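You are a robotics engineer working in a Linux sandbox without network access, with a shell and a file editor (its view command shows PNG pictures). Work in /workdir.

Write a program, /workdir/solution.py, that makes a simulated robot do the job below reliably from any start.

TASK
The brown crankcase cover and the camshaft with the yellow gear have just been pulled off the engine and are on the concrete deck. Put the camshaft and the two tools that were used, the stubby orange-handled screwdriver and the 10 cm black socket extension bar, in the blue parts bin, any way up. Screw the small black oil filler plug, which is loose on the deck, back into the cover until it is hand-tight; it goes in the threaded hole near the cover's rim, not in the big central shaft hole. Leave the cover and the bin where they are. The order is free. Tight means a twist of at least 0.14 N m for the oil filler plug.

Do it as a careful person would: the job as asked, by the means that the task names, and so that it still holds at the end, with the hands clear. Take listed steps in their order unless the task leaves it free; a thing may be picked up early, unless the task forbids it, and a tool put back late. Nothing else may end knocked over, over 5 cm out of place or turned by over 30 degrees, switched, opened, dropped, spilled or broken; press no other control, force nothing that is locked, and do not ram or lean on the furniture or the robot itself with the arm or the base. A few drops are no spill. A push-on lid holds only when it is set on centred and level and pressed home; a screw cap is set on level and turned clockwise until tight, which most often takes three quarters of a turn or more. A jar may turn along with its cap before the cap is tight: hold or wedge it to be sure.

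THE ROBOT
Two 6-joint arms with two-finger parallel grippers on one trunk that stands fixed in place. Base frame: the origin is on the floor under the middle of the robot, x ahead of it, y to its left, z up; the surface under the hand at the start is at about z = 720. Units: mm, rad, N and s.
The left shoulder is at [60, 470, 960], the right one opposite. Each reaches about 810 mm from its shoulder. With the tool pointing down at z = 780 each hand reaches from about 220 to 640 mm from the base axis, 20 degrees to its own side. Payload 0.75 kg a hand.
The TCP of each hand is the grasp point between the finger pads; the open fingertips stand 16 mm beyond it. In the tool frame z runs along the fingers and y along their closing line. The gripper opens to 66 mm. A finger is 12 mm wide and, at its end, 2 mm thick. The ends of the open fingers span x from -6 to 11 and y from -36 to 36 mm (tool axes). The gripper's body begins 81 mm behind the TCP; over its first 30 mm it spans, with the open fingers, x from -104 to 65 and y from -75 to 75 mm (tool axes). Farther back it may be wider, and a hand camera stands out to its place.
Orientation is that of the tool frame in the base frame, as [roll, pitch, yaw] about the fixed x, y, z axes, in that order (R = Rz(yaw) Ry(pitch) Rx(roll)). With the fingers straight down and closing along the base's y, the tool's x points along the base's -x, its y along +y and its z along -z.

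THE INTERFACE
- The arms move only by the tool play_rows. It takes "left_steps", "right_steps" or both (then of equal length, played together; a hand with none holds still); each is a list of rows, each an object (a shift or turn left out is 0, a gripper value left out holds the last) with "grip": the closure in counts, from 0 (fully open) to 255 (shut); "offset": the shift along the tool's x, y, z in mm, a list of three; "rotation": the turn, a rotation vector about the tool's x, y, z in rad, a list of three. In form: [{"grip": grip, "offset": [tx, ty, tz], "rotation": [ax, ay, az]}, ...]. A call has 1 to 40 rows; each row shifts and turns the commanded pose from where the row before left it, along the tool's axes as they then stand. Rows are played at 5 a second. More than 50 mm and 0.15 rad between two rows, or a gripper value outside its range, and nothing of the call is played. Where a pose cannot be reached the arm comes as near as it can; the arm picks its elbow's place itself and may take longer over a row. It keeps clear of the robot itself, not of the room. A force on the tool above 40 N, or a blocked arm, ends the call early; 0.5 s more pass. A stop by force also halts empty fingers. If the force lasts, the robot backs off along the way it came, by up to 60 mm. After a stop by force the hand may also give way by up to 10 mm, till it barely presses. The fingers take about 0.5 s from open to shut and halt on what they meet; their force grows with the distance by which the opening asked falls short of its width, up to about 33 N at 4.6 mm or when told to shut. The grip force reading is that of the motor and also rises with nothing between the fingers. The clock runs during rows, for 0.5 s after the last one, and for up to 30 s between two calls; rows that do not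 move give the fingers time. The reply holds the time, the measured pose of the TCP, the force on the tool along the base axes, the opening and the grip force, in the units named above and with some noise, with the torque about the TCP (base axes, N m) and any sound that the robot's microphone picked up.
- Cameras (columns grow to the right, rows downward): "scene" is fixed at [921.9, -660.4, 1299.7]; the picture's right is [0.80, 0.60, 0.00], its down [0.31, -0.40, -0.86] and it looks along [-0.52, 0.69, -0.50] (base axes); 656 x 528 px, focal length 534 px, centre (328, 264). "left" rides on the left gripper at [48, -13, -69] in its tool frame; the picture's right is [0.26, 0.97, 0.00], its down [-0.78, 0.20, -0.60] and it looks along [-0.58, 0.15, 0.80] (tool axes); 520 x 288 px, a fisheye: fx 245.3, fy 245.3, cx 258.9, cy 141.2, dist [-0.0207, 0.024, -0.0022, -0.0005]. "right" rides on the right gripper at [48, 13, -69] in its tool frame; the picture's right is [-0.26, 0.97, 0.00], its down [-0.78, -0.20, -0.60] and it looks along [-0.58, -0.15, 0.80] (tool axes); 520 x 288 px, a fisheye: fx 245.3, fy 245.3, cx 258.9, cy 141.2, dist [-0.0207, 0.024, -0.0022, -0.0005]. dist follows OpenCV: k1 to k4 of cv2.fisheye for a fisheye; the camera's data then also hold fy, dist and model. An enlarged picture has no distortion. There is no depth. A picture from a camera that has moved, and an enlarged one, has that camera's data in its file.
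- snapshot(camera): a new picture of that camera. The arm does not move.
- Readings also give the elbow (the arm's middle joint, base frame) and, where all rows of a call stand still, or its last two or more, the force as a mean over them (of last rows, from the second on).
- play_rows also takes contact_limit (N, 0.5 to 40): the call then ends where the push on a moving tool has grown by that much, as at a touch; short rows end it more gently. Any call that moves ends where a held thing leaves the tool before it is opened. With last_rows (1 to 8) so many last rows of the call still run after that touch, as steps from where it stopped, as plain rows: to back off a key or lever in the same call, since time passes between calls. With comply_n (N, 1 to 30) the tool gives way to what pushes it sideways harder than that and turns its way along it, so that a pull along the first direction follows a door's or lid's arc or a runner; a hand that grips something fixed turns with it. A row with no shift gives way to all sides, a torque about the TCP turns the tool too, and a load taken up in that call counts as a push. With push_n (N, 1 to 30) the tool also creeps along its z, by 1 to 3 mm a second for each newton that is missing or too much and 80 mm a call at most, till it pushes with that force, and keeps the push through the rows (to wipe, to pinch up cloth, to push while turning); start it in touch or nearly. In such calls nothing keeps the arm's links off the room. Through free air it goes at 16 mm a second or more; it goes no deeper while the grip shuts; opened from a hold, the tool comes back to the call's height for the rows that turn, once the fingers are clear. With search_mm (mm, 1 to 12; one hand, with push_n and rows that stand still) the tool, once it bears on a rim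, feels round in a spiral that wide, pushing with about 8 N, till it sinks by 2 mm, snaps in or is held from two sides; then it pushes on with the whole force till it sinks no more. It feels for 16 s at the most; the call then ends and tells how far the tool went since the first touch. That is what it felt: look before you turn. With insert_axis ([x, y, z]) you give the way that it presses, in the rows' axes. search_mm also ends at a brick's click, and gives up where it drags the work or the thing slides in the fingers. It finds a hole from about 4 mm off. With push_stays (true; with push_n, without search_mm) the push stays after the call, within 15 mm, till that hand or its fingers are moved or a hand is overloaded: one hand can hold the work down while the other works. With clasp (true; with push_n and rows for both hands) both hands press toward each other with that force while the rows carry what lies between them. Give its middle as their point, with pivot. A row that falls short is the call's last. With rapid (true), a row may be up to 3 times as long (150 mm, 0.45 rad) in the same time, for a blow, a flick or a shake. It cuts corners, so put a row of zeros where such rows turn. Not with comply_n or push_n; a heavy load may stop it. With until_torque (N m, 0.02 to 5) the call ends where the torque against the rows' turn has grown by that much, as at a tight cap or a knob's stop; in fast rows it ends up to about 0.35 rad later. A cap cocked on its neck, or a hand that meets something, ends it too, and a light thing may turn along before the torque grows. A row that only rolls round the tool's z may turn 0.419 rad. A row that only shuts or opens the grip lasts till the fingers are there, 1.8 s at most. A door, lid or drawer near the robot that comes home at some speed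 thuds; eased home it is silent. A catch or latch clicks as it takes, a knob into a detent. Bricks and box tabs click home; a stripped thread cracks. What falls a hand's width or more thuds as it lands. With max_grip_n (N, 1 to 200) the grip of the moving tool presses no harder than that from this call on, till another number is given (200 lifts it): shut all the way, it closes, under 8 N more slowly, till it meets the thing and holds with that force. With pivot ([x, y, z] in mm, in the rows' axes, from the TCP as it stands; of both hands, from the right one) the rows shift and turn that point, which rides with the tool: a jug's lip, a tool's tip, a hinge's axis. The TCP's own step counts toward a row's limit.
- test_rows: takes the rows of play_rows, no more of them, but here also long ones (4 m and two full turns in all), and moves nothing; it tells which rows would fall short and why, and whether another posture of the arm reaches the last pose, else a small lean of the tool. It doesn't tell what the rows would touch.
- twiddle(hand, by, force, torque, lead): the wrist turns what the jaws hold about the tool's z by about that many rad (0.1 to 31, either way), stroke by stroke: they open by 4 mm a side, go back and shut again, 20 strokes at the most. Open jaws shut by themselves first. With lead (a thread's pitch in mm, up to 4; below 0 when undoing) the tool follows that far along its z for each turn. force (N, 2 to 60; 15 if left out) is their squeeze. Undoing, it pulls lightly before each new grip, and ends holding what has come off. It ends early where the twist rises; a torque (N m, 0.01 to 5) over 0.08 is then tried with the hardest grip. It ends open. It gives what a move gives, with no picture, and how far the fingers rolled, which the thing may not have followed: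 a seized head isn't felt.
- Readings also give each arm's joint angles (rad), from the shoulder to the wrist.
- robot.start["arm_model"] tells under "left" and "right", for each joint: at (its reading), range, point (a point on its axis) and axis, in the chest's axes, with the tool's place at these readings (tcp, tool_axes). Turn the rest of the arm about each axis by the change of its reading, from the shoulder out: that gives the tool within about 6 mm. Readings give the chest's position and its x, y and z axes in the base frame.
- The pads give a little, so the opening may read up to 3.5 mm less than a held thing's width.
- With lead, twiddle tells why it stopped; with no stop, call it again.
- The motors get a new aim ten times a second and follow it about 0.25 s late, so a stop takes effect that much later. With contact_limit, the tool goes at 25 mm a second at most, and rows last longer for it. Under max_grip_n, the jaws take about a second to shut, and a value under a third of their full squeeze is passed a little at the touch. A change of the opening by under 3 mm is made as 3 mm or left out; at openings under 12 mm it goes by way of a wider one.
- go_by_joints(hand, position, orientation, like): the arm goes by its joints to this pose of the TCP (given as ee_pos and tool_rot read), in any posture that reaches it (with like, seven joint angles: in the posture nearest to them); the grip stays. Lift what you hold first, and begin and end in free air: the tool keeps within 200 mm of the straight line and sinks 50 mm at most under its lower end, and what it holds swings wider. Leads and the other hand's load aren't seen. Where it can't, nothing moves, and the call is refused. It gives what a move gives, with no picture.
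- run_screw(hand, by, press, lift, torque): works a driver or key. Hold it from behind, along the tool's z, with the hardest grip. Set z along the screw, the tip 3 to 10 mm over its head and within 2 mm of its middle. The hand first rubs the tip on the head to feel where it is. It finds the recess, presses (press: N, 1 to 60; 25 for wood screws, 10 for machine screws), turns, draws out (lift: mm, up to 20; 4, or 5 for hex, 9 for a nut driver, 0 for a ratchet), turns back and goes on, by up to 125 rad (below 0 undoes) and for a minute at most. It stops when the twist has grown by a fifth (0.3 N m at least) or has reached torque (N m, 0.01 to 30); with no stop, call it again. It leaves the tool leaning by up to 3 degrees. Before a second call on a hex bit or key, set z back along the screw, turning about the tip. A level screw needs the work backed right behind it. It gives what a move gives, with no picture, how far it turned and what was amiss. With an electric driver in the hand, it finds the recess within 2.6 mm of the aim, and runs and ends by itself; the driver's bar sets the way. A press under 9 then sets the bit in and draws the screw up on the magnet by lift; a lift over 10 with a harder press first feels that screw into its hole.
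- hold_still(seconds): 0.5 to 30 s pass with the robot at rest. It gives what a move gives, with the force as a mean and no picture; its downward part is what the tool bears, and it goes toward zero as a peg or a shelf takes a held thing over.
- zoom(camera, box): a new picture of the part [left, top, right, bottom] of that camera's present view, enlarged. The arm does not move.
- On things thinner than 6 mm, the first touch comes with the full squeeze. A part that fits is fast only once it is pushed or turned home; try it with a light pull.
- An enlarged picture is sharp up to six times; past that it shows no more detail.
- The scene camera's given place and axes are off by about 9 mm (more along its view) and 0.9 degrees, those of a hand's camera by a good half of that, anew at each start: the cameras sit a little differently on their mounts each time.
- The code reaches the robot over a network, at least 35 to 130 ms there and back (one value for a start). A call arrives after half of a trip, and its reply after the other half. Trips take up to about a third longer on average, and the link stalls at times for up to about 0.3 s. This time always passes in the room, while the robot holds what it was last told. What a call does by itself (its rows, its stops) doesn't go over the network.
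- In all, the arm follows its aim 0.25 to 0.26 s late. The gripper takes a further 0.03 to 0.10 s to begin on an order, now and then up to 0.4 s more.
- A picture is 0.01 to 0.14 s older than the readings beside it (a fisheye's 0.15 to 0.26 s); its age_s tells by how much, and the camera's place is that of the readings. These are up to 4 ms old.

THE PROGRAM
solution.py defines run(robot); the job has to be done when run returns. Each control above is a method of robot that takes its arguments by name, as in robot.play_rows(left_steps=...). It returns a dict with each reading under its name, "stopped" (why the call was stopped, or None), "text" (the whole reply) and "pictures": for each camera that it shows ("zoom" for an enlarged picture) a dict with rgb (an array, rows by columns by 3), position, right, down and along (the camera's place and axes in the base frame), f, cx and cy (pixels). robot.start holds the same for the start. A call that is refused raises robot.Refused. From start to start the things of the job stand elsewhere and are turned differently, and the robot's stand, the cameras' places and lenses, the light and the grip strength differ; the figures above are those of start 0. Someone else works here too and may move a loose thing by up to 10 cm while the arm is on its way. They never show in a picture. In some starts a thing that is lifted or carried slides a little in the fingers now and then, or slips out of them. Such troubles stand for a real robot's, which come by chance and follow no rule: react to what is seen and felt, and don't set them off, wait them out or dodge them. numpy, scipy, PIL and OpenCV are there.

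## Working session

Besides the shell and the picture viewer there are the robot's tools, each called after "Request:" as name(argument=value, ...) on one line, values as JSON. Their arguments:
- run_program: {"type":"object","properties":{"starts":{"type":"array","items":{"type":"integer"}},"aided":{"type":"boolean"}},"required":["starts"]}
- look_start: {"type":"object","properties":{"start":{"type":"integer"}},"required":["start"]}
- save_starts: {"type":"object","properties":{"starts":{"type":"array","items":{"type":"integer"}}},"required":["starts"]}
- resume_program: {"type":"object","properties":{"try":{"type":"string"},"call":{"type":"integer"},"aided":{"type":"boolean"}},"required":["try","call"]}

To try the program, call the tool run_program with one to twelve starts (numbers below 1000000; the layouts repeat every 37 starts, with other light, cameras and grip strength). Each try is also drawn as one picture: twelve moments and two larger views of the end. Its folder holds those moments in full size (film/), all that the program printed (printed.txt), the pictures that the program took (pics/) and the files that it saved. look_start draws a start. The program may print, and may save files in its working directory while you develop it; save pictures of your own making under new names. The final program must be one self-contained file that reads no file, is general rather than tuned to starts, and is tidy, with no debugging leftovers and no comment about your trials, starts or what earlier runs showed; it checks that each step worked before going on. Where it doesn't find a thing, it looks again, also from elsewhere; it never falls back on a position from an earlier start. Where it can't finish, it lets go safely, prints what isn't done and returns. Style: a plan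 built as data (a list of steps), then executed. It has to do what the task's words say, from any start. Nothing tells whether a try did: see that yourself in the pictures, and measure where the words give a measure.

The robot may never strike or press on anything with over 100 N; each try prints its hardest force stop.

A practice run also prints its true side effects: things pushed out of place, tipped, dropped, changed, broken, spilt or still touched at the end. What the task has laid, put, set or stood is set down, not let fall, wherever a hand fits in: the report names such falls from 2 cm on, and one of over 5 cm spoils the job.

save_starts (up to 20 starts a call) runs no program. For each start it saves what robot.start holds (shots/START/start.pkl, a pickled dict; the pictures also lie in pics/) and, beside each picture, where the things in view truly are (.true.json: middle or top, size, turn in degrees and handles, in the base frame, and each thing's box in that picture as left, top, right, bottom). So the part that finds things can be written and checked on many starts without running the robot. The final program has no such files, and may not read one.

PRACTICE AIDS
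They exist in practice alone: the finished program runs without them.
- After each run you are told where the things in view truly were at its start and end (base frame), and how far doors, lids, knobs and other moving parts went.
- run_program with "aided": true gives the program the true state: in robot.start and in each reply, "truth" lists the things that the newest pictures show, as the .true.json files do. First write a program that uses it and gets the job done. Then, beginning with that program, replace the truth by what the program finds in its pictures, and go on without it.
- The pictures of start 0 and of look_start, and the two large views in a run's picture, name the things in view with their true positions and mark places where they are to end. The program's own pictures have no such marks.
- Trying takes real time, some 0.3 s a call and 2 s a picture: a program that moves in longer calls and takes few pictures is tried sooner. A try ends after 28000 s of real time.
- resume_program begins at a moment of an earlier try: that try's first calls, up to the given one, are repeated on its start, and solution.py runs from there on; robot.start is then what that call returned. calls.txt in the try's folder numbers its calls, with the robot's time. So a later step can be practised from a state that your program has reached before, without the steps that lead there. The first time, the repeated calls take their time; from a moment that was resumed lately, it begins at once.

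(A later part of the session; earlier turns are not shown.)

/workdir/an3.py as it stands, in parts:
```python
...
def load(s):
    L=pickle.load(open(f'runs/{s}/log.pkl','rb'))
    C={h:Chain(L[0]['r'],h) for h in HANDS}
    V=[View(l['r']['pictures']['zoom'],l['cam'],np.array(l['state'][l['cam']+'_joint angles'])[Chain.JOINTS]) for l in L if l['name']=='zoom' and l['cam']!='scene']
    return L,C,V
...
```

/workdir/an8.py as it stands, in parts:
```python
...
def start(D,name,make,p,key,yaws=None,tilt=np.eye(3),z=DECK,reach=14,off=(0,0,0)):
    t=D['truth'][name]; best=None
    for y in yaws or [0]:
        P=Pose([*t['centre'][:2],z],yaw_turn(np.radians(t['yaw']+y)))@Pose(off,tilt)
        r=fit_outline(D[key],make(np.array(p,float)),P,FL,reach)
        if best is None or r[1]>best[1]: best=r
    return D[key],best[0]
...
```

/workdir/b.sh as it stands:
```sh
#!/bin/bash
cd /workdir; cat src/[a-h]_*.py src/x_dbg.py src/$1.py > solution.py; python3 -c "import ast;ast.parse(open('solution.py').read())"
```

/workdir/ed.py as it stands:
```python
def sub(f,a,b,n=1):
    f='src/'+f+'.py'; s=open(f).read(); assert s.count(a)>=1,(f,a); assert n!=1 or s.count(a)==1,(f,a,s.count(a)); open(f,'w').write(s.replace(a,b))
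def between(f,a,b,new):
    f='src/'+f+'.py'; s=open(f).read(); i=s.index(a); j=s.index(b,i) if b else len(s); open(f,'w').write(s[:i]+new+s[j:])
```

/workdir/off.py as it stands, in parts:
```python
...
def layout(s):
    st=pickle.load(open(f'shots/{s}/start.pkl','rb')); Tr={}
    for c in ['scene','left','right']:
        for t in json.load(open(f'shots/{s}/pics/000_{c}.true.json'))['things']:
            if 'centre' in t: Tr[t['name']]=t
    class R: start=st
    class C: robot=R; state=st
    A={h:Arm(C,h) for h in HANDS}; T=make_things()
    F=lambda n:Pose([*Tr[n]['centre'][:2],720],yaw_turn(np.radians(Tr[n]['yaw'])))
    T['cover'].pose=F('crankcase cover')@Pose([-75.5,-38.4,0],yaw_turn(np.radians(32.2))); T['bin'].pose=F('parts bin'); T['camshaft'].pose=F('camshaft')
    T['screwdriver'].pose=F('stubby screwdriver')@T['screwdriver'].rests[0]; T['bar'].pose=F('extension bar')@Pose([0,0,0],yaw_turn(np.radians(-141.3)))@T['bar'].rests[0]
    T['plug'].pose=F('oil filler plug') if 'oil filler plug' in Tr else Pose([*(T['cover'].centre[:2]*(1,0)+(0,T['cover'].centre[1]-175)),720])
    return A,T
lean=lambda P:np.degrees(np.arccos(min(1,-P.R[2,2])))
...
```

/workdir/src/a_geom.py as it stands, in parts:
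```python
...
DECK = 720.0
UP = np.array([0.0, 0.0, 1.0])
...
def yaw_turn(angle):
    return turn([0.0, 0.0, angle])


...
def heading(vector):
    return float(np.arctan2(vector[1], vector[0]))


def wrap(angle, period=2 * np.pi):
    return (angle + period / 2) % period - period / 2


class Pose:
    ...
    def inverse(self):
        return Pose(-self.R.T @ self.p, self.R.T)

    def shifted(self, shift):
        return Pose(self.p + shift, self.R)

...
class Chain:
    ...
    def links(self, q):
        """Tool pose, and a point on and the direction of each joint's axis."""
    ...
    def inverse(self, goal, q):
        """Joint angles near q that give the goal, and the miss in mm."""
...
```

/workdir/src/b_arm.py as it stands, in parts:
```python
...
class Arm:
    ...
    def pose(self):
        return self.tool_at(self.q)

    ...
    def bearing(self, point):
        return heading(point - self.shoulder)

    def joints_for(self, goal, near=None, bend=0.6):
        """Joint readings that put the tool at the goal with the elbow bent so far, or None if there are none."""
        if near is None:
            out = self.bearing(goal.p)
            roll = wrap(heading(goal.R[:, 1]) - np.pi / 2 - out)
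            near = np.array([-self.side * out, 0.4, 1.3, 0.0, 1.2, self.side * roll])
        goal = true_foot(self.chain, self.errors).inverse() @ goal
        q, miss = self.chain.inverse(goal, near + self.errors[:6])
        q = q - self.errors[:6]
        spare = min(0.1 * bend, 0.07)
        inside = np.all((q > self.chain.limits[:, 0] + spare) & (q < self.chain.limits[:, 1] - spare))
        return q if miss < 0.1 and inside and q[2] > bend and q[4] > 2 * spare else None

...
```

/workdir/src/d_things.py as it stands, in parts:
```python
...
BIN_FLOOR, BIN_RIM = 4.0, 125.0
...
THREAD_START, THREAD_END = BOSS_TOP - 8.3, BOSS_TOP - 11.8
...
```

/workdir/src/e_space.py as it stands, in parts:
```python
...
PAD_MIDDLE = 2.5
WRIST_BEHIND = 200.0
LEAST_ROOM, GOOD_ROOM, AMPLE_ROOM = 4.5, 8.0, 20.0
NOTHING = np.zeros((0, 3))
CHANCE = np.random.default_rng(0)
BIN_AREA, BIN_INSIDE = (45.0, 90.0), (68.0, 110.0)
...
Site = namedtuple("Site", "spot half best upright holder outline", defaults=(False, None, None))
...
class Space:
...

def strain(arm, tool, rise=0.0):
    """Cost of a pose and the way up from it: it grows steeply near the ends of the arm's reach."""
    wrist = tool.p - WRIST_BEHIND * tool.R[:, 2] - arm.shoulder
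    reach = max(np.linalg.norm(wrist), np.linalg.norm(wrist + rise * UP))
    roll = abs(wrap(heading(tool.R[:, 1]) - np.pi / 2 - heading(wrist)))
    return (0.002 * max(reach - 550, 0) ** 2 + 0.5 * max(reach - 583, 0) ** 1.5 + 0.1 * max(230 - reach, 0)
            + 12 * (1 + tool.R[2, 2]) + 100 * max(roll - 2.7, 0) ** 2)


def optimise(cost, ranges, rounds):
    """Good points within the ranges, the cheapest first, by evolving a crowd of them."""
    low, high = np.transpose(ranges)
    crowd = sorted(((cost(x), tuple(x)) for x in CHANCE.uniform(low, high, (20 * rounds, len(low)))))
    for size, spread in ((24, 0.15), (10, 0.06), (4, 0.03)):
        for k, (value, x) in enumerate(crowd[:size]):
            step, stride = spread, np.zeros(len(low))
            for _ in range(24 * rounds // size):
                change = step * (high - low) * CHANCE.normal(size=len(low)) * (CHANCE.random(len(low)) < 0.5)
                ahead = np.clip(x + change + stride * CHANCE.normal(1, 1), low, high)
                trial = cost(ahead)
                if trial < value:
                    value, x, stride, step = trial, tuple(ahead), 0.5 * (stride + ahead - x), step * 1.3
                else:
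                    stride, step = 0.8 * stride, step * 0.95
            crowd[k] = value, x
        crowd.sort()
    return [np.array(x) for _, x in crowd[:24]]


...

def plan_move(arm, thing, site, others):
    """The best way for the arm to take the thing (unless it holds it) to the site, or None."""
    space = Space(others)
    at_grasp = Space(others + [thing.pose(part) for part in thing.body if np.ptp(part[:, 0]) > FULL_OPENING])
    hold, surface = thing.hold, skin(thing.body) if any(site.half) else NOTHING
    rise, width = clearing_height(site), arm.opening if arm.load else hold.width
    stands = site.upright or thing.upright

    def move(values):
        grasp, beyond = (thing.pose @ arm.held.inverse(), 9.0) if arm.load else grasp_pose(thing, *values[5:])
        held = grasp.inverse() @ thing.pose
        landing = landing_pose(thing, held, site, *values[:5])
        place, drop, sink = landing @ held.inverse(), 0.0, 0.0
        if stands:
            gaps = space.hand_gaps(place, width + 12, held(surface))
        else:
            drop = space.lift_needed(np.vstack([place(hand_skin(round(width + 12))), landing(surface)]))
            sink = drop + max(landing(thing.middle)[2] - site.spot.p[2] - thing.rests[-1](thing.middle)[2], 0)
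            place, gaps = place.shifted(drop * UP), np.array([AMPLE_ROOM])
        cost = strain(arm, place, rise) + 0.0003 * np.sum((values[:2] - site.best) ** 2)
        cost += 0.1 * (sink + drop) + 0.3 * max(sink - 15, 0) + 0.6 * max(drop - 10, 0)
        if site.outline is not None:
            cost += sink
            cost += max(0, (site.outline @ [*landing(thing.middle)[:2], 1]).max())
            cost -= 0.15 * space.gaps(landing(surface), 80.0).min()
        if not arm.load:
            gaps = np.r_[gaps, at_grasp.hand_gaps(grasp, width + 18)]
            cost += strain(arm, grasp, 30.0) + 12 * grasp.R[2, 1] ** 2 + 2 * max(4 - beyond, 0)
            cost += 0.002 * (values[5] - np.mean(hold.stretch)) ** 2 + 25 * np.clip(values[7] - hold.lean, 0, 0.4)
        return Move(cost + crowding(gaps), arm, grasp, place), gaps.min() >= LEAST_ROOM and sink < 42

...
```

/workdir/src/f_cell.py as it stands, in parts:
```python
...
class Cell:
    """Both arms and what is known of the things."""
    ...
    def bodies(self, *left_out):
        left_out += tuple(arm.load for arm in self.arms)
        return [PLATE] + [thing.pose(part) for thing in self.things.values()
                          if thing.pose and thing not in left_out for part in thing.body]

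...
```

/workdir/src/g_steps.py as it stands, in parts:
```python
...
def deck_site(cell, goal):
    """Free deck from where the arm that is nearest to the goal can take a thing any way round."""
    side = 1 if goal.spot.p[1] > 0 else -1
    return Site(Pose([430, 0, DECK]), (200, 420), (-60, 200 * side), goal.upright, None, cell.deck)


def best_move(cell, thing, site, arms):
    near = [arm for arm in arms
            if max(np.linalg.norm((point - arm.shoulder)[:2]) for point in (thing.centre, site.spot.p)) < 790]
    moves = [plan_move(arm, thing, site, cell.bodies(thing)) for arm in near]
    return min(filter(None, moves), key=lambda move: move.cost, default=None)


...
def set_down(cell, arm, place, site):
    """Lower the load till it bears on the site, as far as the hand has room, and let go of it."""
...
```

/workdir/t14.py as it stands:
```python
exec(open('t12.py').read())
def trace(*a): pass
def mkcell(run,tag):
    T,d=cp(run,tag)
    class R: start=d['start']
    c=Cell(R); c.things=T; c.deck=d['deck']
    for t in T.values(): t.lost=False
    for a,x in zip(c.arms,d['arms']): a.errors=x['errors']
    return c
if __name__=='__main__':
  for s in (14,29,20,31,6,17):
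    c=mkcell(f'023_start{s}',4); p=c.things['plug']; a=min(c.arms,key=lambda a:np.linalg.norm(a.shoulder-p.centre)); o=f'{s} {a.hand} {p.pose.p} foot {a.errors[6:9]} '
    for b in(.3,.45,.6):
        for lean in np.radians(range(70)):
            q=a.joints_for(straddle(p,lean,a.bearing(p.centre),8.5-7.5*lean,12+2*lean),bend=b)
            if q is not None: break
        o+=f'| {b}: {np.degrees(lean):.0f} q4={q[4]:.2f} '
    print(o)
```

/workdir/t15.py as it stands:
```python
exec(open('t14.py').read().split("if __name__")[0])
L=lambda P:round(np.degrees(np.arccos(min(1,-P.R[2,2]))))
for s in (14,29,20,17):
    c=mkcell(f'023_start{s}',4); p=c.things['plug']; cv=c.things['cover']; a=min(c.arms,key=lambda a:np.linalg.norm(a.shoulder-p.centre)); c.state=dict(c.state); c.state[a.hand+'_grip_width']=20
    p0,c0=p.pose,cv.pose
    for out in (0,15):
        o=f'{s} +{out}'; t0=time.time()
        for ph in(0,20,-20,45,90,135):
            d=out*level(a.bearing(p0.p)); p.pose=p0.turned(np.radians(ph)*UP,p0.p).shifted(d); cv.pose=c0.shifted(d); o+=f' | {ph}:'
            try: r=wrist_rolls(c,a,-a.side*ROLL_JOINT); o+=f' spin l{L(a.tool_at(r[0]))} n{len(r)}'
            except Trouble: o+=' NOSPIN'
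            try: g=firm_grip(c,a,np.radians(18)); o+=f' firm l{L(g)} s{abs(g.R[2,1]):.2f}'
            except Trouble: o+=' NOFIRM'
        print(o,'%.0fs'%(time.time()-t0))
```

```bash
cd /workdir && export OMP_NUM_THREADS=1 OPENBLAS_NUM_THREADS=1 && python3 -c "
import pickle;print(pickle.load(open('shots/0/start.pkl','rb'))['arm_model']['left']['range'])"; mkdir -p /tmp/old && cd /tmp/old && rm -rf src && cp -r /workdir/src_v2 src && ln -sf /workdir/shots . && cp /workdir/{lib,off,mont}.py . && time python3 off.py 0 8 23 16 29 18 22 28 | cut -c1-190; head -5 /workdir/runs/023_start0/calls.txt; grep -B12 "413 730s" /workdir/runs/02[345]*/log.txt | cut -c1-200
```

```text
[[-3.05433, 3.05433], [-1.81514, 1.22173], [0.0, 0.0], [0.03491, 3.10669], [-3.05433, 3.05433], [-1.8326, 2.19911], [-3.05433, 3.05433]]
 0 | bar NONE                            | scr l  14 l13/38 r20/ 8 (-11, -5, 0,29) | cam l   7 l37/37 r20/15 (-11, 40, 0, 0) | plu r   2 l23/23 r18/11 12s
 8 | bar NONE                            | scr l  18 l28/36 r20/ 8 ( 13, 32, 0,35) | cam l  12 l45/45 r20/10 (-16, 15, 0, 0) | plu r   2 l23/23 r14/11 13s
23 | bar l  22 l13/31 r20/ 8 ( 17, 31,10,42) | scr NONE                            | cam l   7 l35/35 r20/13 ( -8, 41, 0, 0) | plu r   6 l35/35 r17/11 17s
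16 | bar l   3 l 9/14 r20/ 8 ( -0,-52, 0,13) | scr l   5 l16/25 r20/ 8 ( -4,-36, 0,18) | cam l   7 l36/36 r20/16 ( -7,  4, 0, 0) | plu NONE                            18s
29 | bar l   1 l11/ 2 r20/11 ( -1,-34, 1, 9) | scr l   3 l22/ 9 r20/ 8 (  4,-55, 0,15) | cam l   3 l17/17 r20/18 ( -7,  5, 0, 0) | plu NONE                            17s
18 | bar l  23 l18/37 r20/ 8 (  2,-26, 2,39) | scr l  17 l19/41 r20/ 8 ( -2,-11, 0,33) | cam l   8 l40/40 r20/14 (-11, 33, 0, 0) | plu r   4 l31/31 r20/11 17s
22 | bar l  21 l23/26 r19/ 8 ( 15, 29, 2,37) | scr l  15 l22/33 r20/ 8 (  3, 42, 0,31) | cam l  13 l47/47 r20/12 ( 11,-35, 0, 0) | plu r   5 l31/31 r16/11 17s
28 | bar l  18 l15/32 r20/ 8 (  4,-21, 2,35) | scr l  13 l11/39 r20/ 8 ( -9,-53, 0,28) | cam l   8 l38/38 r20/15 (-10, 22, 0, 0) | plu r   5 l33/33 r20/11 17s
1 1.1 s go_by_joints
2 2.5 s go_by_joints
3 3.6 s hold_still
4 3.7 s zoom
5 3.9 s zoom
/workdir/runs/023_start29/log.txt-[343 591s]   spin -2.3 tw 0.0 w 13.2 [-1.1 -2.2 -0.7] | cra 553,29,748 y152 t0 | oil 641,29,782 y23 t0 
/workdir/runs/023_start29/log.txt-[344 593s]   spin -2.7 tw -0.03 w 11.0 [-0.4 -1.8 -0.1] | cra 553,29,748 y152 t0 | oil 641,29,782 y-1 t0 
/workdir/runs/023_start29/log.txt-[355 612s] plug 0.95 height -2.0 yaw -3.0 [-0.1  0.2 42.2] | cra 553,29,748 y152 t0 | oil 641,29,782 y-1 t0 
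/workdir/runs/023_start29/log.txt-[359 620s] engaged [-0.1 -0.2  0.5] lean 43.0
/workdir/runs/023_start29/log.txt-[361 623s]   spin 0.3 tw -0.1 w 9.7 [-0.7 -1.5  0.5] | cra 553,29,748 y152 t0 | oil 641,29,782 y-11 t0 
/workdir/runs/023_start29/log.txt-[362 624s]   spin -0.0 tw 0.16 w 9.7 [-1.3 -1.9 -0. ] | cra 553,29,748 y152 t0 | oil 641,29,782 y-23 t0 
/workdir/runs/023_start29/log.txt-[363 626s]   spin -0.4 tw 0.22 w 11.9 [-1.6 -2.2 -0.7] | cra 553,29,748 y152 t0 | oil 641,29,782 y-36 t0 
/workdir/runs/023_start29/log.txt-[374 647s] plug 0.93 height -2.0 yaw 145.0 [ 0.2 -0.3 42.2] | cra 553,29,748 y152 t0 | oil 641,29,782 y-36 t0 
/workdir/runs/023_start29/log.txt-[382 662s] engaged [-0.  -0.5  0.7] lean 43.0
/workdir/runs/023_start29/log.txt-[394 689s] plug 0.95 height -2.0 yaw 146.0 [ 0.4  0.2 42.2] | cra 553,29,748 y152 t0 | oil 641,29,782 y-36 t0 
/workdir/runs/023_start29/log.txt-[399 701s] engaged [ 0.1  0.1 -0.1] lean 44.0
/workdir/runs/023_start29/log.txt-[411 728s] plug 0.95 height -1.7 yaw 145.0 [-0.   0.5 42.5] | cra 553,30,748 y152 t0 | oil 641,30,782 y-36 t0 
/workdir/runs/023_start29/log.txt:[413 730s] STOPPED play_rows stopped in row 4 (left hand): the force on the tool passed its limit at 40 N (the readings are from after the stop); the commanded pose i
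/workdir/runs/023_start29/log.txt:[413 730s] TROUBLE the left arm was stopped: stopped in row 4 (left hand): the force on the tool passed its limit at 40 N (the readings are from after the stop); the 
real	1m6.001s
user	2m0.086s
sys	0m8.914s
```

```bash
cd /workdir && export OMP_NUM_THREADS=1 OPENBLAS_NUM_THREADS=1 && cat > t17.py <<'E'
exec(open('off.py').read().split("if __name__")[0])
np.set_printoptions(precision=1)
for s in (0,5):
  A,T=layout(s); a=A['left']
  for q1 in (1.13,1.16,1.19):
    P=a.chain.links(np.array([0,q1,0.9,0,1.2,0])); pts=P[1]-a.shoulder; w=P[0].p-WRIST_BEHIND*P[0].R[:,2]-a.shoulder
    print(q1,pts[2],pts[4],w,np.linalg.norm((w-pts[2])[[0,2]]))
for s in (0,8,18,22,23,24,28,17):
  A,T=layout(s); b=T['bin'].pose
  print(s,b.p,np.degrees(heading(b.R[:,1])).round(),[np.linalg.norm((b.p-a.shoulder)[:2]).round() for a in A.values()],[np.degrees(a.bearing(b.p)).round() for a in A.values()])
E
python3 t17.py
```

```text
1.13 [296.8  -0.1  74.2] [565.7  -0.  -58.8] [565.6   0.1 -58.6] 299.78968959676246
1.16 [298.8  -0.1  65.3] [563.7  -0.  -75.7] [563.5   0.1 -75.5] 299.7896895536694
1.19 [300.7  -0.1  56.3] [561.1  -0.  -92.6] [561.    0.1 -92.4] 299.78968950802823
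1.13 [296.7  -0.   74.1] [565.6  -0.1 -58.9] [565.6  -0.  -58.6] 299.8382841516023
1.16 [298.8  -0.   65.2] [563.6  -0.1 -75.8] [563.6  -0.  -75.5] 299.8382841954579
1.19 [300.6  -0.   56.2] [561.1  -0.1 -92.7] [561.1  -0.  -92.4] 299.83828423931163
0 [689. 204. 720.] 97.0 [np.float64(683.0), np.float64(922.0)] [np.float64(-23.0), np.float64(47.0)]
8 [691. 178. 720.] 164.0 [np.float64(695.0), np.float64(905.0)] [np.float64(-25.0), np.float64(46.0)]
18 [723. 347. 720.] 76.0 [np.float64(674.0), np.float64(1052.0)] [np.float64(-11.0), np.float64(51.0)]
22 [702. 275. 720.] -164.0 [np.float64(671.0), np.float64(983.0)] [np.float64(-17.0), np.float64(49.0)]
23 [669. 177. 720.] -175.0 [np.float64(676.0), np.float64(889.0)] [np.float64(-26.0), np.float64(47.0)]
24 [687. 312. 720.] 141.0 [np.float64(647.0), np.float64(1002.0)] [np.float64(-14.0), np.float64(51.0)]
28 [708. 315. 720.] 68.0 [np.float64(666.0), np.float64(1018.0)] [np.float64(-13.0), np.float64(50.0)]
17 [ 660. -133.  720.] 102.0 [np.float64(851.0), np.float64(688.0)] [np.float64(-45.0), np.float64(29.0)]
```

```bash
cd /workdir && export OMP_NUM_THREADS=1 OPENBLAS_NUM_THREADS=1 PYTHONPATH=/workdir && cat > /tmp/e.py <<'E'
from ed import *
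between('e_space','def strain','def optimise','''def strain(arm, tool, rise=0.0):
    """Cost of a pose and the way up from it: it grows steeply near the ends of the arm's reach."""
    wrist = tool.p - WRIST_BEHIND * tool.R[:, 2] - arm.shoulder
    reach = max(np.linalg.norm(wrist), np.linalg.norm(wrist + rise * UP))
    from_elbow = np.hypot(max(np.hypot(*wrist[:2]) - LOWEST_ELBOW[0], 0), min(wrist[2] - LOWEST_ELBOW[1], 0))
    beyond = max(reach - LONGEST_REACH, from_elbow - FOREARM) + 5
    roll = abs(wrap(heading(tool.R[:, 1]) - np.pi / 2 - heading(wrist)))
    return (0.002 * max(reach - 550, 0) ** 2 + 0.6 * max(beyond, 0) ** 1.5 + 0.1 * max(230 - reach, 0)
            + 12 * (1 + tool.R[2, 2]) + 100 * max(roll - 2.7, 0) ** 2)


''')
sub('e_space','WRIST_BEHIND = 200.0\n','WRIST_BEHIND, FOREARM, LOWEST_ELBOW, LONGEST_REACH = 200.0, 300.0, (300.0, 60.0), 591.0\n')
sub('b_arm','''        spare = min(0.1 * bend, 0.07)
''','''        spare = 0.06 * bend
''')
sub('b_arm','q[4] > 2 * spare else','q[4] > 0.2 * bend else')
E
python3 /tmp/e.py && time python3 off.py 0 8 23 16 29 18 22 28 24 17 14 20| cut -c1-190; python3 t15.py
```

```text
Traceback (most recent call last):
  File "/workdir/off.py", line 1, in <module>
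    exec(open('lib.py').read())
    ~~~~^^^^^^^^^^^^^^^^^^^^^^^
  File "<string>", line 2, in <module>
  File "<string>", line 7, in <module>
ModuleNotFoundError: No module named 'cv2'

real	0m0.043s
user	0m0.041s
sys	0m0.004s
Traceback (most recent call last):
  File "/workdir/t15.py", line 1, in <module>
    exec(open('t14.py').read().split("if __name__")[0])
    ~~~~^^^^^^^^^^^^^^^^^^^^^^^^^^^^^^^^^^^^^^^^^^^^^^^
  File "<string>", line 1, in <module>
  File "<string>", line 1, in <module>
  File "<string>", line 2, in <module>
  File "<string>", line 7, in <module>
ModuleNotFoundError: No module named 'cv2'
```

```bash
cd /workdir && export OMP_NUM_THREADS=1 OPENBLAS_NUM_THREADS=1; grep -n "LOWEST_ELBOW\|0.06 \* bend" src/*.py | head; time python3 off.py 0 8 23 16 29 18 22 28 24 17 14 20| cut -c1-190; python3 t15.py
```

```text
src/b_arm.py:78:        spare = 0.06 * bend
src/e_space.py:7:WRIST_BEHIND, FOREARM, LOWEST_ELBOW, LONGEST_REACH = 200.0, 300.0, (300.0, 60.0), 591.0
src/e_space.py:88:    from_elbow = np.hypot(max(np.hypot(*wrist[:2]) - LOWEST_ELBOW[0], 0), min(wrist[2] - LOWEST_ELBOW[1], 0))
 0 | bar NONE                            | scr l  18 l28/40 r20/ 8 ( -9, 10, 0,36) | cam l   8 l37/37 r20/11 (-12, 45, 0, 0) | plu r   2 l23/23 r18/11 13s
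 8 | bar NONE                            | scr l  17 l24/33 r20/ 8 (  7, 43, 0,31) | cam l  15 l47/47 r20/ 7 (-17,  6, 0, 0) | plu r   2 l23/23 r14/11 14s
23 | bar NONE                            | scr l  30 l34/38 r 7/ 8 (  7, 37,10,34) | cam l  14 l48/48 r20/13 ( 10,-38, 0, 0) | plu r   6 l35/35 r17/11 14s
16 | bar l   3 l 6/22 r18/ 8 ( -2,-40, 0,14) | scr l   6 l34/25 r20/ 8 ( -5,-17, 0,16) | cam l   7 l22/22 r20/15 ( -7,-67, 0, 0) | plu NONE                            19s
29 | bar l   1 l10/ 2 r20/ 8 (  1,-50, 0, 8) | scr l   2 l18/11 r20/ 8 ( -2,-22, 0,13) | cam l   3 l20/20 r20/17 ( -7, 23, 0, 0) | plu NONE                            19s
18 | bar l  24 l24/41 r20/ 8 ( 22,-75, 0,41) | scr l  16 l15/45 r20/ 8 (  2,-43, 0,34) | cam l   8 l40/40 r20/14 (-11, 31, 0, 0) | plu r   4 l31/31 r20/11 17s
22 | bar l  21 l27/26 r20/ 8 ( 11, 36, 0,36) | scr l  16 l22/33 r20/ 8 ( -0, 45, 0,31) | cam l  12 l46/46 r20/12 ( 11,-32, 0, 0) | plu r   5 l31/31 r16/11 19s
28 | bar l  18 l13/32 r20/ 8 ( -0,-27, 2,34) | scr l  13 l12/35 r20/ 8 ( -3,-11, 0,28) | cam l   8 l39/39 r20/14 (-10, 32, 0, 0) | plu r   5 l33/33 r20/11 18s
24 | bar NONE                            | scr l   9 l27/33 r20/ 8 ( -1,-40, 0,19) | cam l   4 l27/27 r20/15 ( -8, 40, 0, 0) | plu r   3 l24/24 r20/11 13s
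17 | bar r  25 l16/39 r13/ 8 ( 16,-77, 3,39) | scr NONE                            | cam r   9 l43/43 r20/14 (-11,  2, 0, 0) | plu r   3 l23/23 r20/11 15s
14 | bar l   7 l12/16 r20/ 8 (  3,-30, 0,19) | scr l   5 l14/18 r20/ 8 (  4,-48, 0,16) | cam l   4 l25/25 r20/15 ( 10, 37, 0, 0) | plu r  10 l47/47 r20/11 17s
20 | bar l   2 l13/ 2 r20/ 9 ( -0,-57,-0,12) | scr l   3 l15/12 r20/ 8 (  3,-18, 0,13) | cam l   3 l17/17 r20/17 (  8, 26, 0, 0) | plu r   8 l43/43 r20/11 18s
14 +0 | 0: spin l44 n16 firm l51 s0.00 | 20: spin l44 n9 firm l54 s0.00 | -20: spin l44 n15 firm l57 s0.26 | 45: spin l44 n10 firm l54 s0.43 | 90: spin l44 n12 firm l45 s0.70 | 135: spin l44 n14 firm l51 s0.62 5s
14 +15 | 0: spin l50 n16 firm l54 s0.23 | 20: spin l50 n9 firm l54 s0.23 | -20: spin l50 n15 firm l54 s0.57 | 45: spin l50 n10 firm l54 s0.57 | 90: spin l50 n12 firm l51 s0.77 | 135: spin l50 n13 firm l54 s0.73 6s
29 +0 | 0: spin l44 n16 firm l54 s0.00 | 20: spin l44 n9 firm l54 s0.00 | -20: spin l44 n15 firm l57 s0.26 | 45: spin l44 n10 firm l54 s0.43 | 90: spin l44 n12 firm l45 s0.70 | 135: spin l44 n14 firm l51 s0.62 6s
29 +15 | 0: spin l50 n16 firm l54 s0.23 | 20: spin l50 n9 firm l54 s0.23 | -20: spin l50 n15 firm l57 s0.47 | 45: spin l50 n11 firm l57 s0.61 | 90: spin l50 n12 firm l54 s0.80 | 135: spin l50 n14 firm l54 s0.73 7s
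20 +0 | 0: spin l40 n16 firm l48 s0.00 | 20: spin l40 n9 firm l51 s0.00 | -20: spin l40 n15 firm l48 s0.19 | 45: spin l40 n10 firm l48 s0.36 | 90: spin l40 n12 firm l42 s0.66 | 135: spin l40 n14 firm l45 s0.54 5s
20 +15 | 0: spin l44 n16 firm l54 s0.00 | 20: spin l44 n9 firm l54 s0.00 | -20: spin l44 n15 firm l57 s0.26 | 45: spin l44 n11 firm l54 s0.43 | 90: spin l44 n12 firm l45 s0.70 | 135: spin l44 n14 firm l51 s0.62 6s
17 +0 | 0: spin l14 n14 firm l12 s0.00 | 20: spin l14 n15 firm l12 s0.00 | -20: spin l14 n13 firm l21 s0.00 | 45: spin l14 n16 firm l3 s0.00 | 90: spin l14 n10 firm l15 s0.00 | 135: spin l14 n12 firm l9 s0.14 7s
17 +15 | 0: spin l12 n14 firm l6 s0.00 | 20: spin l12 n15 firm l3 s0.00 | -20: spin l10 n13 firm l6 s0.00 | 45: spin l12 n16 firm l3 s0.00 | 90: spin l12 n10 firm l3 s0.00 | 135: spin l12 n12 firm l6 s0.00 3s
real	1m42.557s
user	3m8.097s
sys	0m6.884s
```

```bash
cd /workdir && ls runs/023_start0 runs/023_start0/film | head -40; grep -H "at place" runs/023_start*/log.txt runs/017_start*/log.txt | cut -c1-150; ls runs | tail -30
```

```text
runs/023_start0:
calls.txt
cp_0.pkl
cp_1.pkl
cp_2.pkl
cp_3.pkl
cp_4.pkl
cp_5.pkl
cp_6.pkl
data.pkl
film
film.png
log.txt
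pics
printed.txt
solution.py

runs/023_start0/film:
00_0s.png
01_23s.png
02_74s.png
03_99s.png
04_133s.png
05_172s.png
06_232s.png
07_304s.png
08_379s.png
09_471s.png
10_583s.png
11_722s.png
runs/023_start0/log.txt:[60 98s] at place [1.8 3.1 1.4] spare 14 lean 16.0 foot, middle 0.0 7.0
runs/023_start0/log.txt:[91 170s] at place [ 0.1 -0.5  0.6] spare 4 lean 35.0 foot, middle 0.0 43.0
runs/023_start0/log.txt:[153 286s] at place [ 0.6 -1.9  0.3] spare 4 lean 38.0 foot, middle 0.0 46.0
runs/023_start0/log.txt:[187 348s] at place [ 1.  -0.8  0.6] spare 16 lean 38.0 foot, middle 0.0 74.0
runs/023_start1/log.txt:[63 103s] at place [-2.3  1.  -5.5] spare 4 lean 11.0 foot, middle 16.0 42.0
runs/023_start1/log.txt:[88 161s] at place [ 0.4 -1.  -1.2] spare 3 lean 13.0 foot, middle 0.0 34.0
runs/023_start1/log.txt:[117 210s] at place [ 0.1 -0.6 -1.1] spare 16 lean 14.0 foot, middle 0.0 73.0
runs/023_start14/log.txt:[62 103s] at place [-0.4  0.8 -2.9] spare 5 lean 13.0 foot, middle 0.0 19.0
runs/023_start14/log.txt:[87 159s] at place [-0.   1.3 -1. ] spare 3 lean 12.0 foot, middle 1.0 30.0
runs/023_start14/log.txt:[114 207s] at place [-0.2 -1.4  0.5] spare 16 lean 25.0 foot, middle 0.0 73.0
runs/023_start17/log.txt:[64 107s] at place [ 1.1  0.  -0.4] spare 3 lean 37.0 foot, middle 0.0 42.0
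runs/023_start17/log.txt:[89 186s] at place [ 0.7 -3.9  1.6] spare 10 lean 31.0 foot, middle 0.0 14.0
runs/023_start17/log.txt:[120 258s] at place [-0.7 -1.1 -4. ] spare 3 lean 36.0 foot, middle 0.0 44.0
runs/023_start17/log.txt:[151 316s] at place [-0.8  0.5 -0.7] spare 16 lean 41.0 foot, middle 0.0 74.0
runs/023_start20/log.txt:[61 100s] at place [ 0.5  0.8 -3.2] spare 6 lean 6.0 foot, middle -1.0 19.0
runs/023_start20/log.txt:[91 166s] at place [-0.1  0.1 -1.6] spare 5 lean 8.0 foot, middle 0.0 34.0
runs/023_start20/log.txt:[122 225s] at place [1.1 0.  0.3] spare 16 lean 22.0 foot, middle 0.0 74.0
runs/023_start29/log.txt:[61 98s] at place [-1.  -1.7 -3.4] spare 6 lean 4.0 foot, middle 2.0 21.0
runs/023_start29/log.txt:[88 153s] at place [-2.3  0.4 -5.4] spare 5 lean 7.0 foot, middle 0.0 29.0
runs/023_start29/log.txt:[116 206s] at place [ 1.2 -0.9  0.4] spare 16 lean 21.0 foot, middle 0.0 73.0
runs/023_start29/log.txt:[156 279s] at place [1.  0.8 0.8] spare 16 lean 24.0 foot, middle 0.0 18.0
runs/023_start31/log.txt:[61 106s] at place [ 0.1 -1.6 -4.2] spare 5 lean 2.0 foot, middle 4.0 18.0
runs/023_start31/log.txt:[88 168s] at place [-0.  -1.8 -3.5] spare 4 lean 11.0 foot, middle 1.0 29.0
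runs/023_start31/log.txt:[119 223s] at place [1.1 0.1 1.1] spare 16 lean 24.0 foot, middle 0.0 73.0
runs/023_start6/log.txt:[61 104s] at place [ 0.6 -0.2 -3.1] spare 4 lean 14.0 foot, middle 0.0 15.0
runs/023_start6/log.txt:[91 167s] at place [ 1.5  0.4 -1.2] spare 7 lean 14.0 foot, middle 0.0 29.0
runs/023_start6/log.txt:[133 261s] at place [ 0.6 -1.3  0.4] spare 4 lean 4.0 foot, middle 0.0 48.0
runs/017_start0/log.txt:[79 154s] at place [0.2 1.6 3.8] lean 18.0 foot, middle 0.0 7.0
runs/017_start0/log.txt:[116 233s] at place [-0.1 -0.3 -0.5] lean 38.0 foot, middle 0.0 49.0
runs/017_start0/log.txt:[148 305s] at place [-0.3 -0.9 -0.6] lean 37.0 foot, middle 0.0 43.0
runs/017_start0/log.txt:[179 372s] at place [-0.1 -1.7 -0.7] lean 43.0 foot, middle 0.0 74.0
runs/017_start1/log.txt:[90 142s] at place [-0.2 -0.6  1.7] lean 18.0 foot, middle 0.0 22.0
runs/017_start1/log.txt:[146 229s] at place [-2.3  0.6 -2.6] lean 16.0 foot, middle 3.0 39.0
runs/017_start1/log.txt:[205 315s] at place [-1.1  0.4 -0.3] lean 16.0 foot, middle 0.0 74.0
runs/017_start17/log.txt:[71 124s] at place [ 0.7 -0.1  0.6] lean 35.0 foot, middle 7.0 46.0
runs/017_start17/log.txt:[99 202s] at place [0.5 0.  1.6] lean 39.0 foot, middle 0.0 14.0
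runs/017_start17/log.txt:[490 761s] at place [-0.1 -0.4  0.2] lean 41.0 foot, middle 0.0 74.0
runs/017_start29/log.txt:[476 559s] at place [ 0.5  0.8 -1.4] lean 11.0 foot, middle 0.0 29.0
runs/017_start29/log.txt:[534 642s] at place [-0.2 -0.4  0.7] lean 22.0 foot, middle 0.0 74.0
runs/017_start29/log.txt:[565 702s] at place [0.5 1.4 1.2] lean 49.0 foot, middle 0.0 18.0
011_start14
012_start1
012_start14
012_start6
013_start1
013_start14
013_start6
014_start14
015_start14
016_start14
017_start0
017_start1
017_start17
017_start29
018_start1
019_start1
020_start0
021_start1
022_start14
022_start6
023_start0
023_start1
023_start14
023_start17
023_start20
023_start29
023_start31
023_start6
024_start17
025_start6
```

```bash
cd /workdir && export OMP_NUM_THREADS=1 OPENBLAS_NUM_THREADS=1 && cat > t18.py <<'E'
src=open('off.py').read().split("if __name__")[0]
exec(src)
s2=open('src/e_space.py').read(); exec(s2[s2.index('def plan_move'):].replace('sink < 42','sink < 60'))
def one(s):
    A,T=layout(s); o=f'{s:2d}'; t0=time.time(); n=sys.argv[1]
    t=T[n]; others=[x.pose(p) for x in T.values() if x is not t for p in x.body]
    site=Site(T['cover'].pose.shifted(THREAD_START*UP),(0,0),(0,0),True) if n=='plug' else Site(T['bin'].pose.shifted(BIN_FLOOR*UP),BIN_AREA,(0,45) if n=='camshaft' else (0,-45))
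    p0=t.pose
    for k in range(5):
        M=[m for m in(plan_move(a,t,site,others) for a in A.values() if max(np.linalg.norm((p-a.shoulder)[:2]) for p in(t.centre,site.spot.p))<790) if m]
        if not M: o+=f' | NONE'; continue
        m=min(M,key=lambda m:m.cost); held=m.grasp.inverse()@t.pose; P=m.place@held; b=T['bin'].pose.inverse()(P(t.middle))
        o+=f' | {m.cost:3.0f} l{lean(m.grasp):2.0f}/{lean(m.place):2.0f} ({b[0]:3.0f},{b[1]:3.0f},{P(t.corners)[:,2].min()-724:2.0f},{P(t.middle)[2]-724-t.rests[0](t.middle)[2]:2.0f})'
    return o+' %.0fs'%(time.time()-t0)
from multiprocessing import Pool
for o in Pool().imap(one,[int(a) for a in sys.argv[2:]]): print(o,flush=True)
E
python3 t18.py bar 0 8 23 24 17 18; python3 t18.py plug 29 14
```

```text
 0 |  32 l24/39 ( 12, -2,11,49) |  39 l22/40 ( 17, 49,16,53) |  50 l24/36 ( 15, 17,19,56) |  33 l24/39 ( 13, -6,11,49) |  36 l24/37 (  0,-24,15,49) 21s
 8 |  43 l 9/33 ( 21, 25,31,58) |  35 l15/50 ( 12,-28,14,52) |  48 l18/32 ( 14, 36,18,49) |  43 l14/33 ( 25, 27,30,58) |  43 l 9/32 ( 11, 28,31,57) 23s
23 |  22 l14/29 ( 16, 33,10,41) |  24 l17/31 ( 15, 27, 7,40) |  24 l28/25 (  7, 35,10,46) |  23 l31/24 ( 13, 38, 8,45) |  23 l14/29 ( 17, 35,10,41) 22s
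24 |  13 l17/33 ( -1,-40, 0,23) |  13 l22/32 ( -2,-43, 0,21) |  15 l 9/37 ( -2,-45, 0,17) |  18 l22/34 ( 15,-24, 0,33) |  17 l29/36 ( -1,-50, 0,19) 22s
17 |  26 l15/38 ( -0,-65,10,45) |  25 l14/40 (  4,-72, 7,42) |  27 l19/40 ( 10,-70, 9,45) |  26 l24/39 ( 17,-70,10,48) |  25 l12/41 (  4,-67,10,44) 23s
18 |  23 l18/40 ( 18,-54, 2,40) |  23 l20/40 (  9,-46, 4,43) |  24 l16/37 (  5, -2, 2,39) |  23 l20/40 ( 17,-64, 0,39) |  23 l21/40 ( 19,-46, 0,40) 24s
29 | NONE | NONE | NONE | NONE | NONE 10s
14 |  10 l47/47 (-121,303,44,44) |  10 l47/47 (-121,303,44,44) |  10 l47/47 (-121,303,44,44) |  10 l47/47 (-121,303,44,44) |  10 l47/47 (-121,303,44,44) 10s
```

```bash
cd /workdir && export OMP_NUM_THREADS=1 OPENBLAS_NUM_THREADS=1 && python3 - <<'E'
from ed import *
between('g_steps','def best_move','def hover_for','''def best_move(cell, thing, site, arms):
    """The best move by any of the arms; it is sought again while no easy one has turned up."""
    near = [arm for arm in arms
            if max(np.linalg.norm((point - arm.shoulder)[:2]) for point in (thing.centre, site.spot.p)) < 790]
    moves = []
    for _ in range(3):
        moves += filter(None, [plan_move(arm, thing, site, cell.bodies(thing)) for arm in near])
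        if any(move.cost < 14 for move in moves):
            break
    return min(moves, key=lambda move: move.cost, default=None)


''')
E
cat > t19.py <<'E'
exec(open('off.py').read().split("if __name__")[0])
def trace(*a): pass
def cell_of(s):
    A,T=layout(s)
    class R: start=pickle.load(open(f'shots/{s}/start.pkl','rb'))
    c=Cell(R); c.things=T
    feet = np.vstack([t.pose(t.corners) for t in T.values()]); c.deck = ConvexHull(feet[feet[:, 2] < DECK + 10, :2]).equations + (0, 0, 25)
    return c
def one(arg):
    n,s=arg.split(':'); s=int(s); c=cell_of(s); t=c.things[n]; o=arg; t0=time.time(); sf=hole_site if n=='plug' else bin_site
    if n=='plug':
        for k in('bar','screwdriver','camshaft'): c.things[k].pose=None
    for k in range(3):
        site=sf(c,t); m=best_move(c,t,site,c.arms); direct=bool(m); m=m or best_move(c,t,deck_site(c,site),c.arms)
        if not m: o+=' | NONE'; break
        P=m.place@m.grasp.inverse()@t.pose
        o+=f' | {"go" if direct else "relay"} {m.arm.hand[0]} {m.cost:3.0f} l{lean(m.grasp):2.0f}/{lean(m.place):2.0f} {P(t.middle).round()} drop {P(t.middle)[2]-site.spot.p[2]-t.rests[0](t.middle)[2]:.0f}'
        if direct: break
        t.pose=P if t.upright else t.set_down(yaw_turn(heading(P.R[:,2]))@t.rests[-1].R,np.r_[P(t.middle)[:2],720])
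    return o+' %.0fs'%(time.time()-t0)
if __name__=='__main__':
  from multiprocessing import Pool
  for o in Pool().imap(one,sys.argv[1:]): print(o,flush=True)
E
python3 t19.py bar:0 bar:8 bar:0 bar:8 bar:17 screwdriver:17 screwdriver:23 bar:23 plug:29 plug:16 plug:29 plug:16
```

```text
bar:0 | relay r  -5 l16/17 [386.  59. 727.] drop -4 | relay l  -9 l 9/ 6 [442. 237. 727.] drop -4 | go l  22 l20/39 [693. 203. 770.] drop 39 72s
bar:8 | relay l -10 l 3/ 5 [435. 207. 727.] drop -4 | go l  29 l29/32 [653. 170. 771.] drop 40 46s
bar:0 | relay r  -5 l12/17 [392.  65. 727.] drop -4 | go l  24 l23/39 [695. 199. 769.] drop 39 43s
bar:8 | relay l -11 l 3/ 4 [437. 202. 726.] drop -4 | go l  29 l25/31 [651. 173. 772.] drop 41 44s
bar:17 | go r  26 l22/39 [ 678. -199.  771.] drop 41 17s
screwdriver:17 | relay l  -4 l 7/31 [ 310. -153.  734.] drop -4 | go r  16 l10/39 [ 675. -195.  767.] drop 30 54s
screwdriver:23 | go l  28 l33/45 [678. 175. 768.] drop 30 16s
bar:23 | relay l -10 l 4/ 1 [428. 231. 727.] drop -4 | go l  21 l23/27 [631. 189. 768.] drop 37 42s
plug:29 | relay r  -7 l25/25 [333. 120. 738.] drop -48 | go l   9 l45/45 [633.  29. 786.] drop 0 11s
plug:16 | relay r  -7 l25/25 [332. 119. 738.] drop -48 | go l   4 l29/29 [596.  80. 786.] drop -0 12s
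plug:29 | relay r  -7 l25/25 [332. 120. 738.] drop -48 | go l   9 l45/45 [633.  29. 786.] drop 0 12s
plug:16 | relay r  -7 l25/25 [333. 118. 738.] drop -48 | go l   4 l29/29 [596.  80. 786.] drop 0 12s
```

```bash
cd /workdir && python3 - <<'E'
from ed import *
sub('e_space','and sink < 42','and sink < LONGEST_FALL')
sub('e_space','LEAST_ROOM, GOOD_ROOM, AMPLE_ROOM = 4.5, 8.0, 20.0\n','LEAST_ROOM, GOOD_ROOM, AMPLE_ROOM = 4.5, 8.0, 20.0\nLONGEST_FALL = 43.0\n')
E
./b.sh x_none
```

```text
(no output)
```

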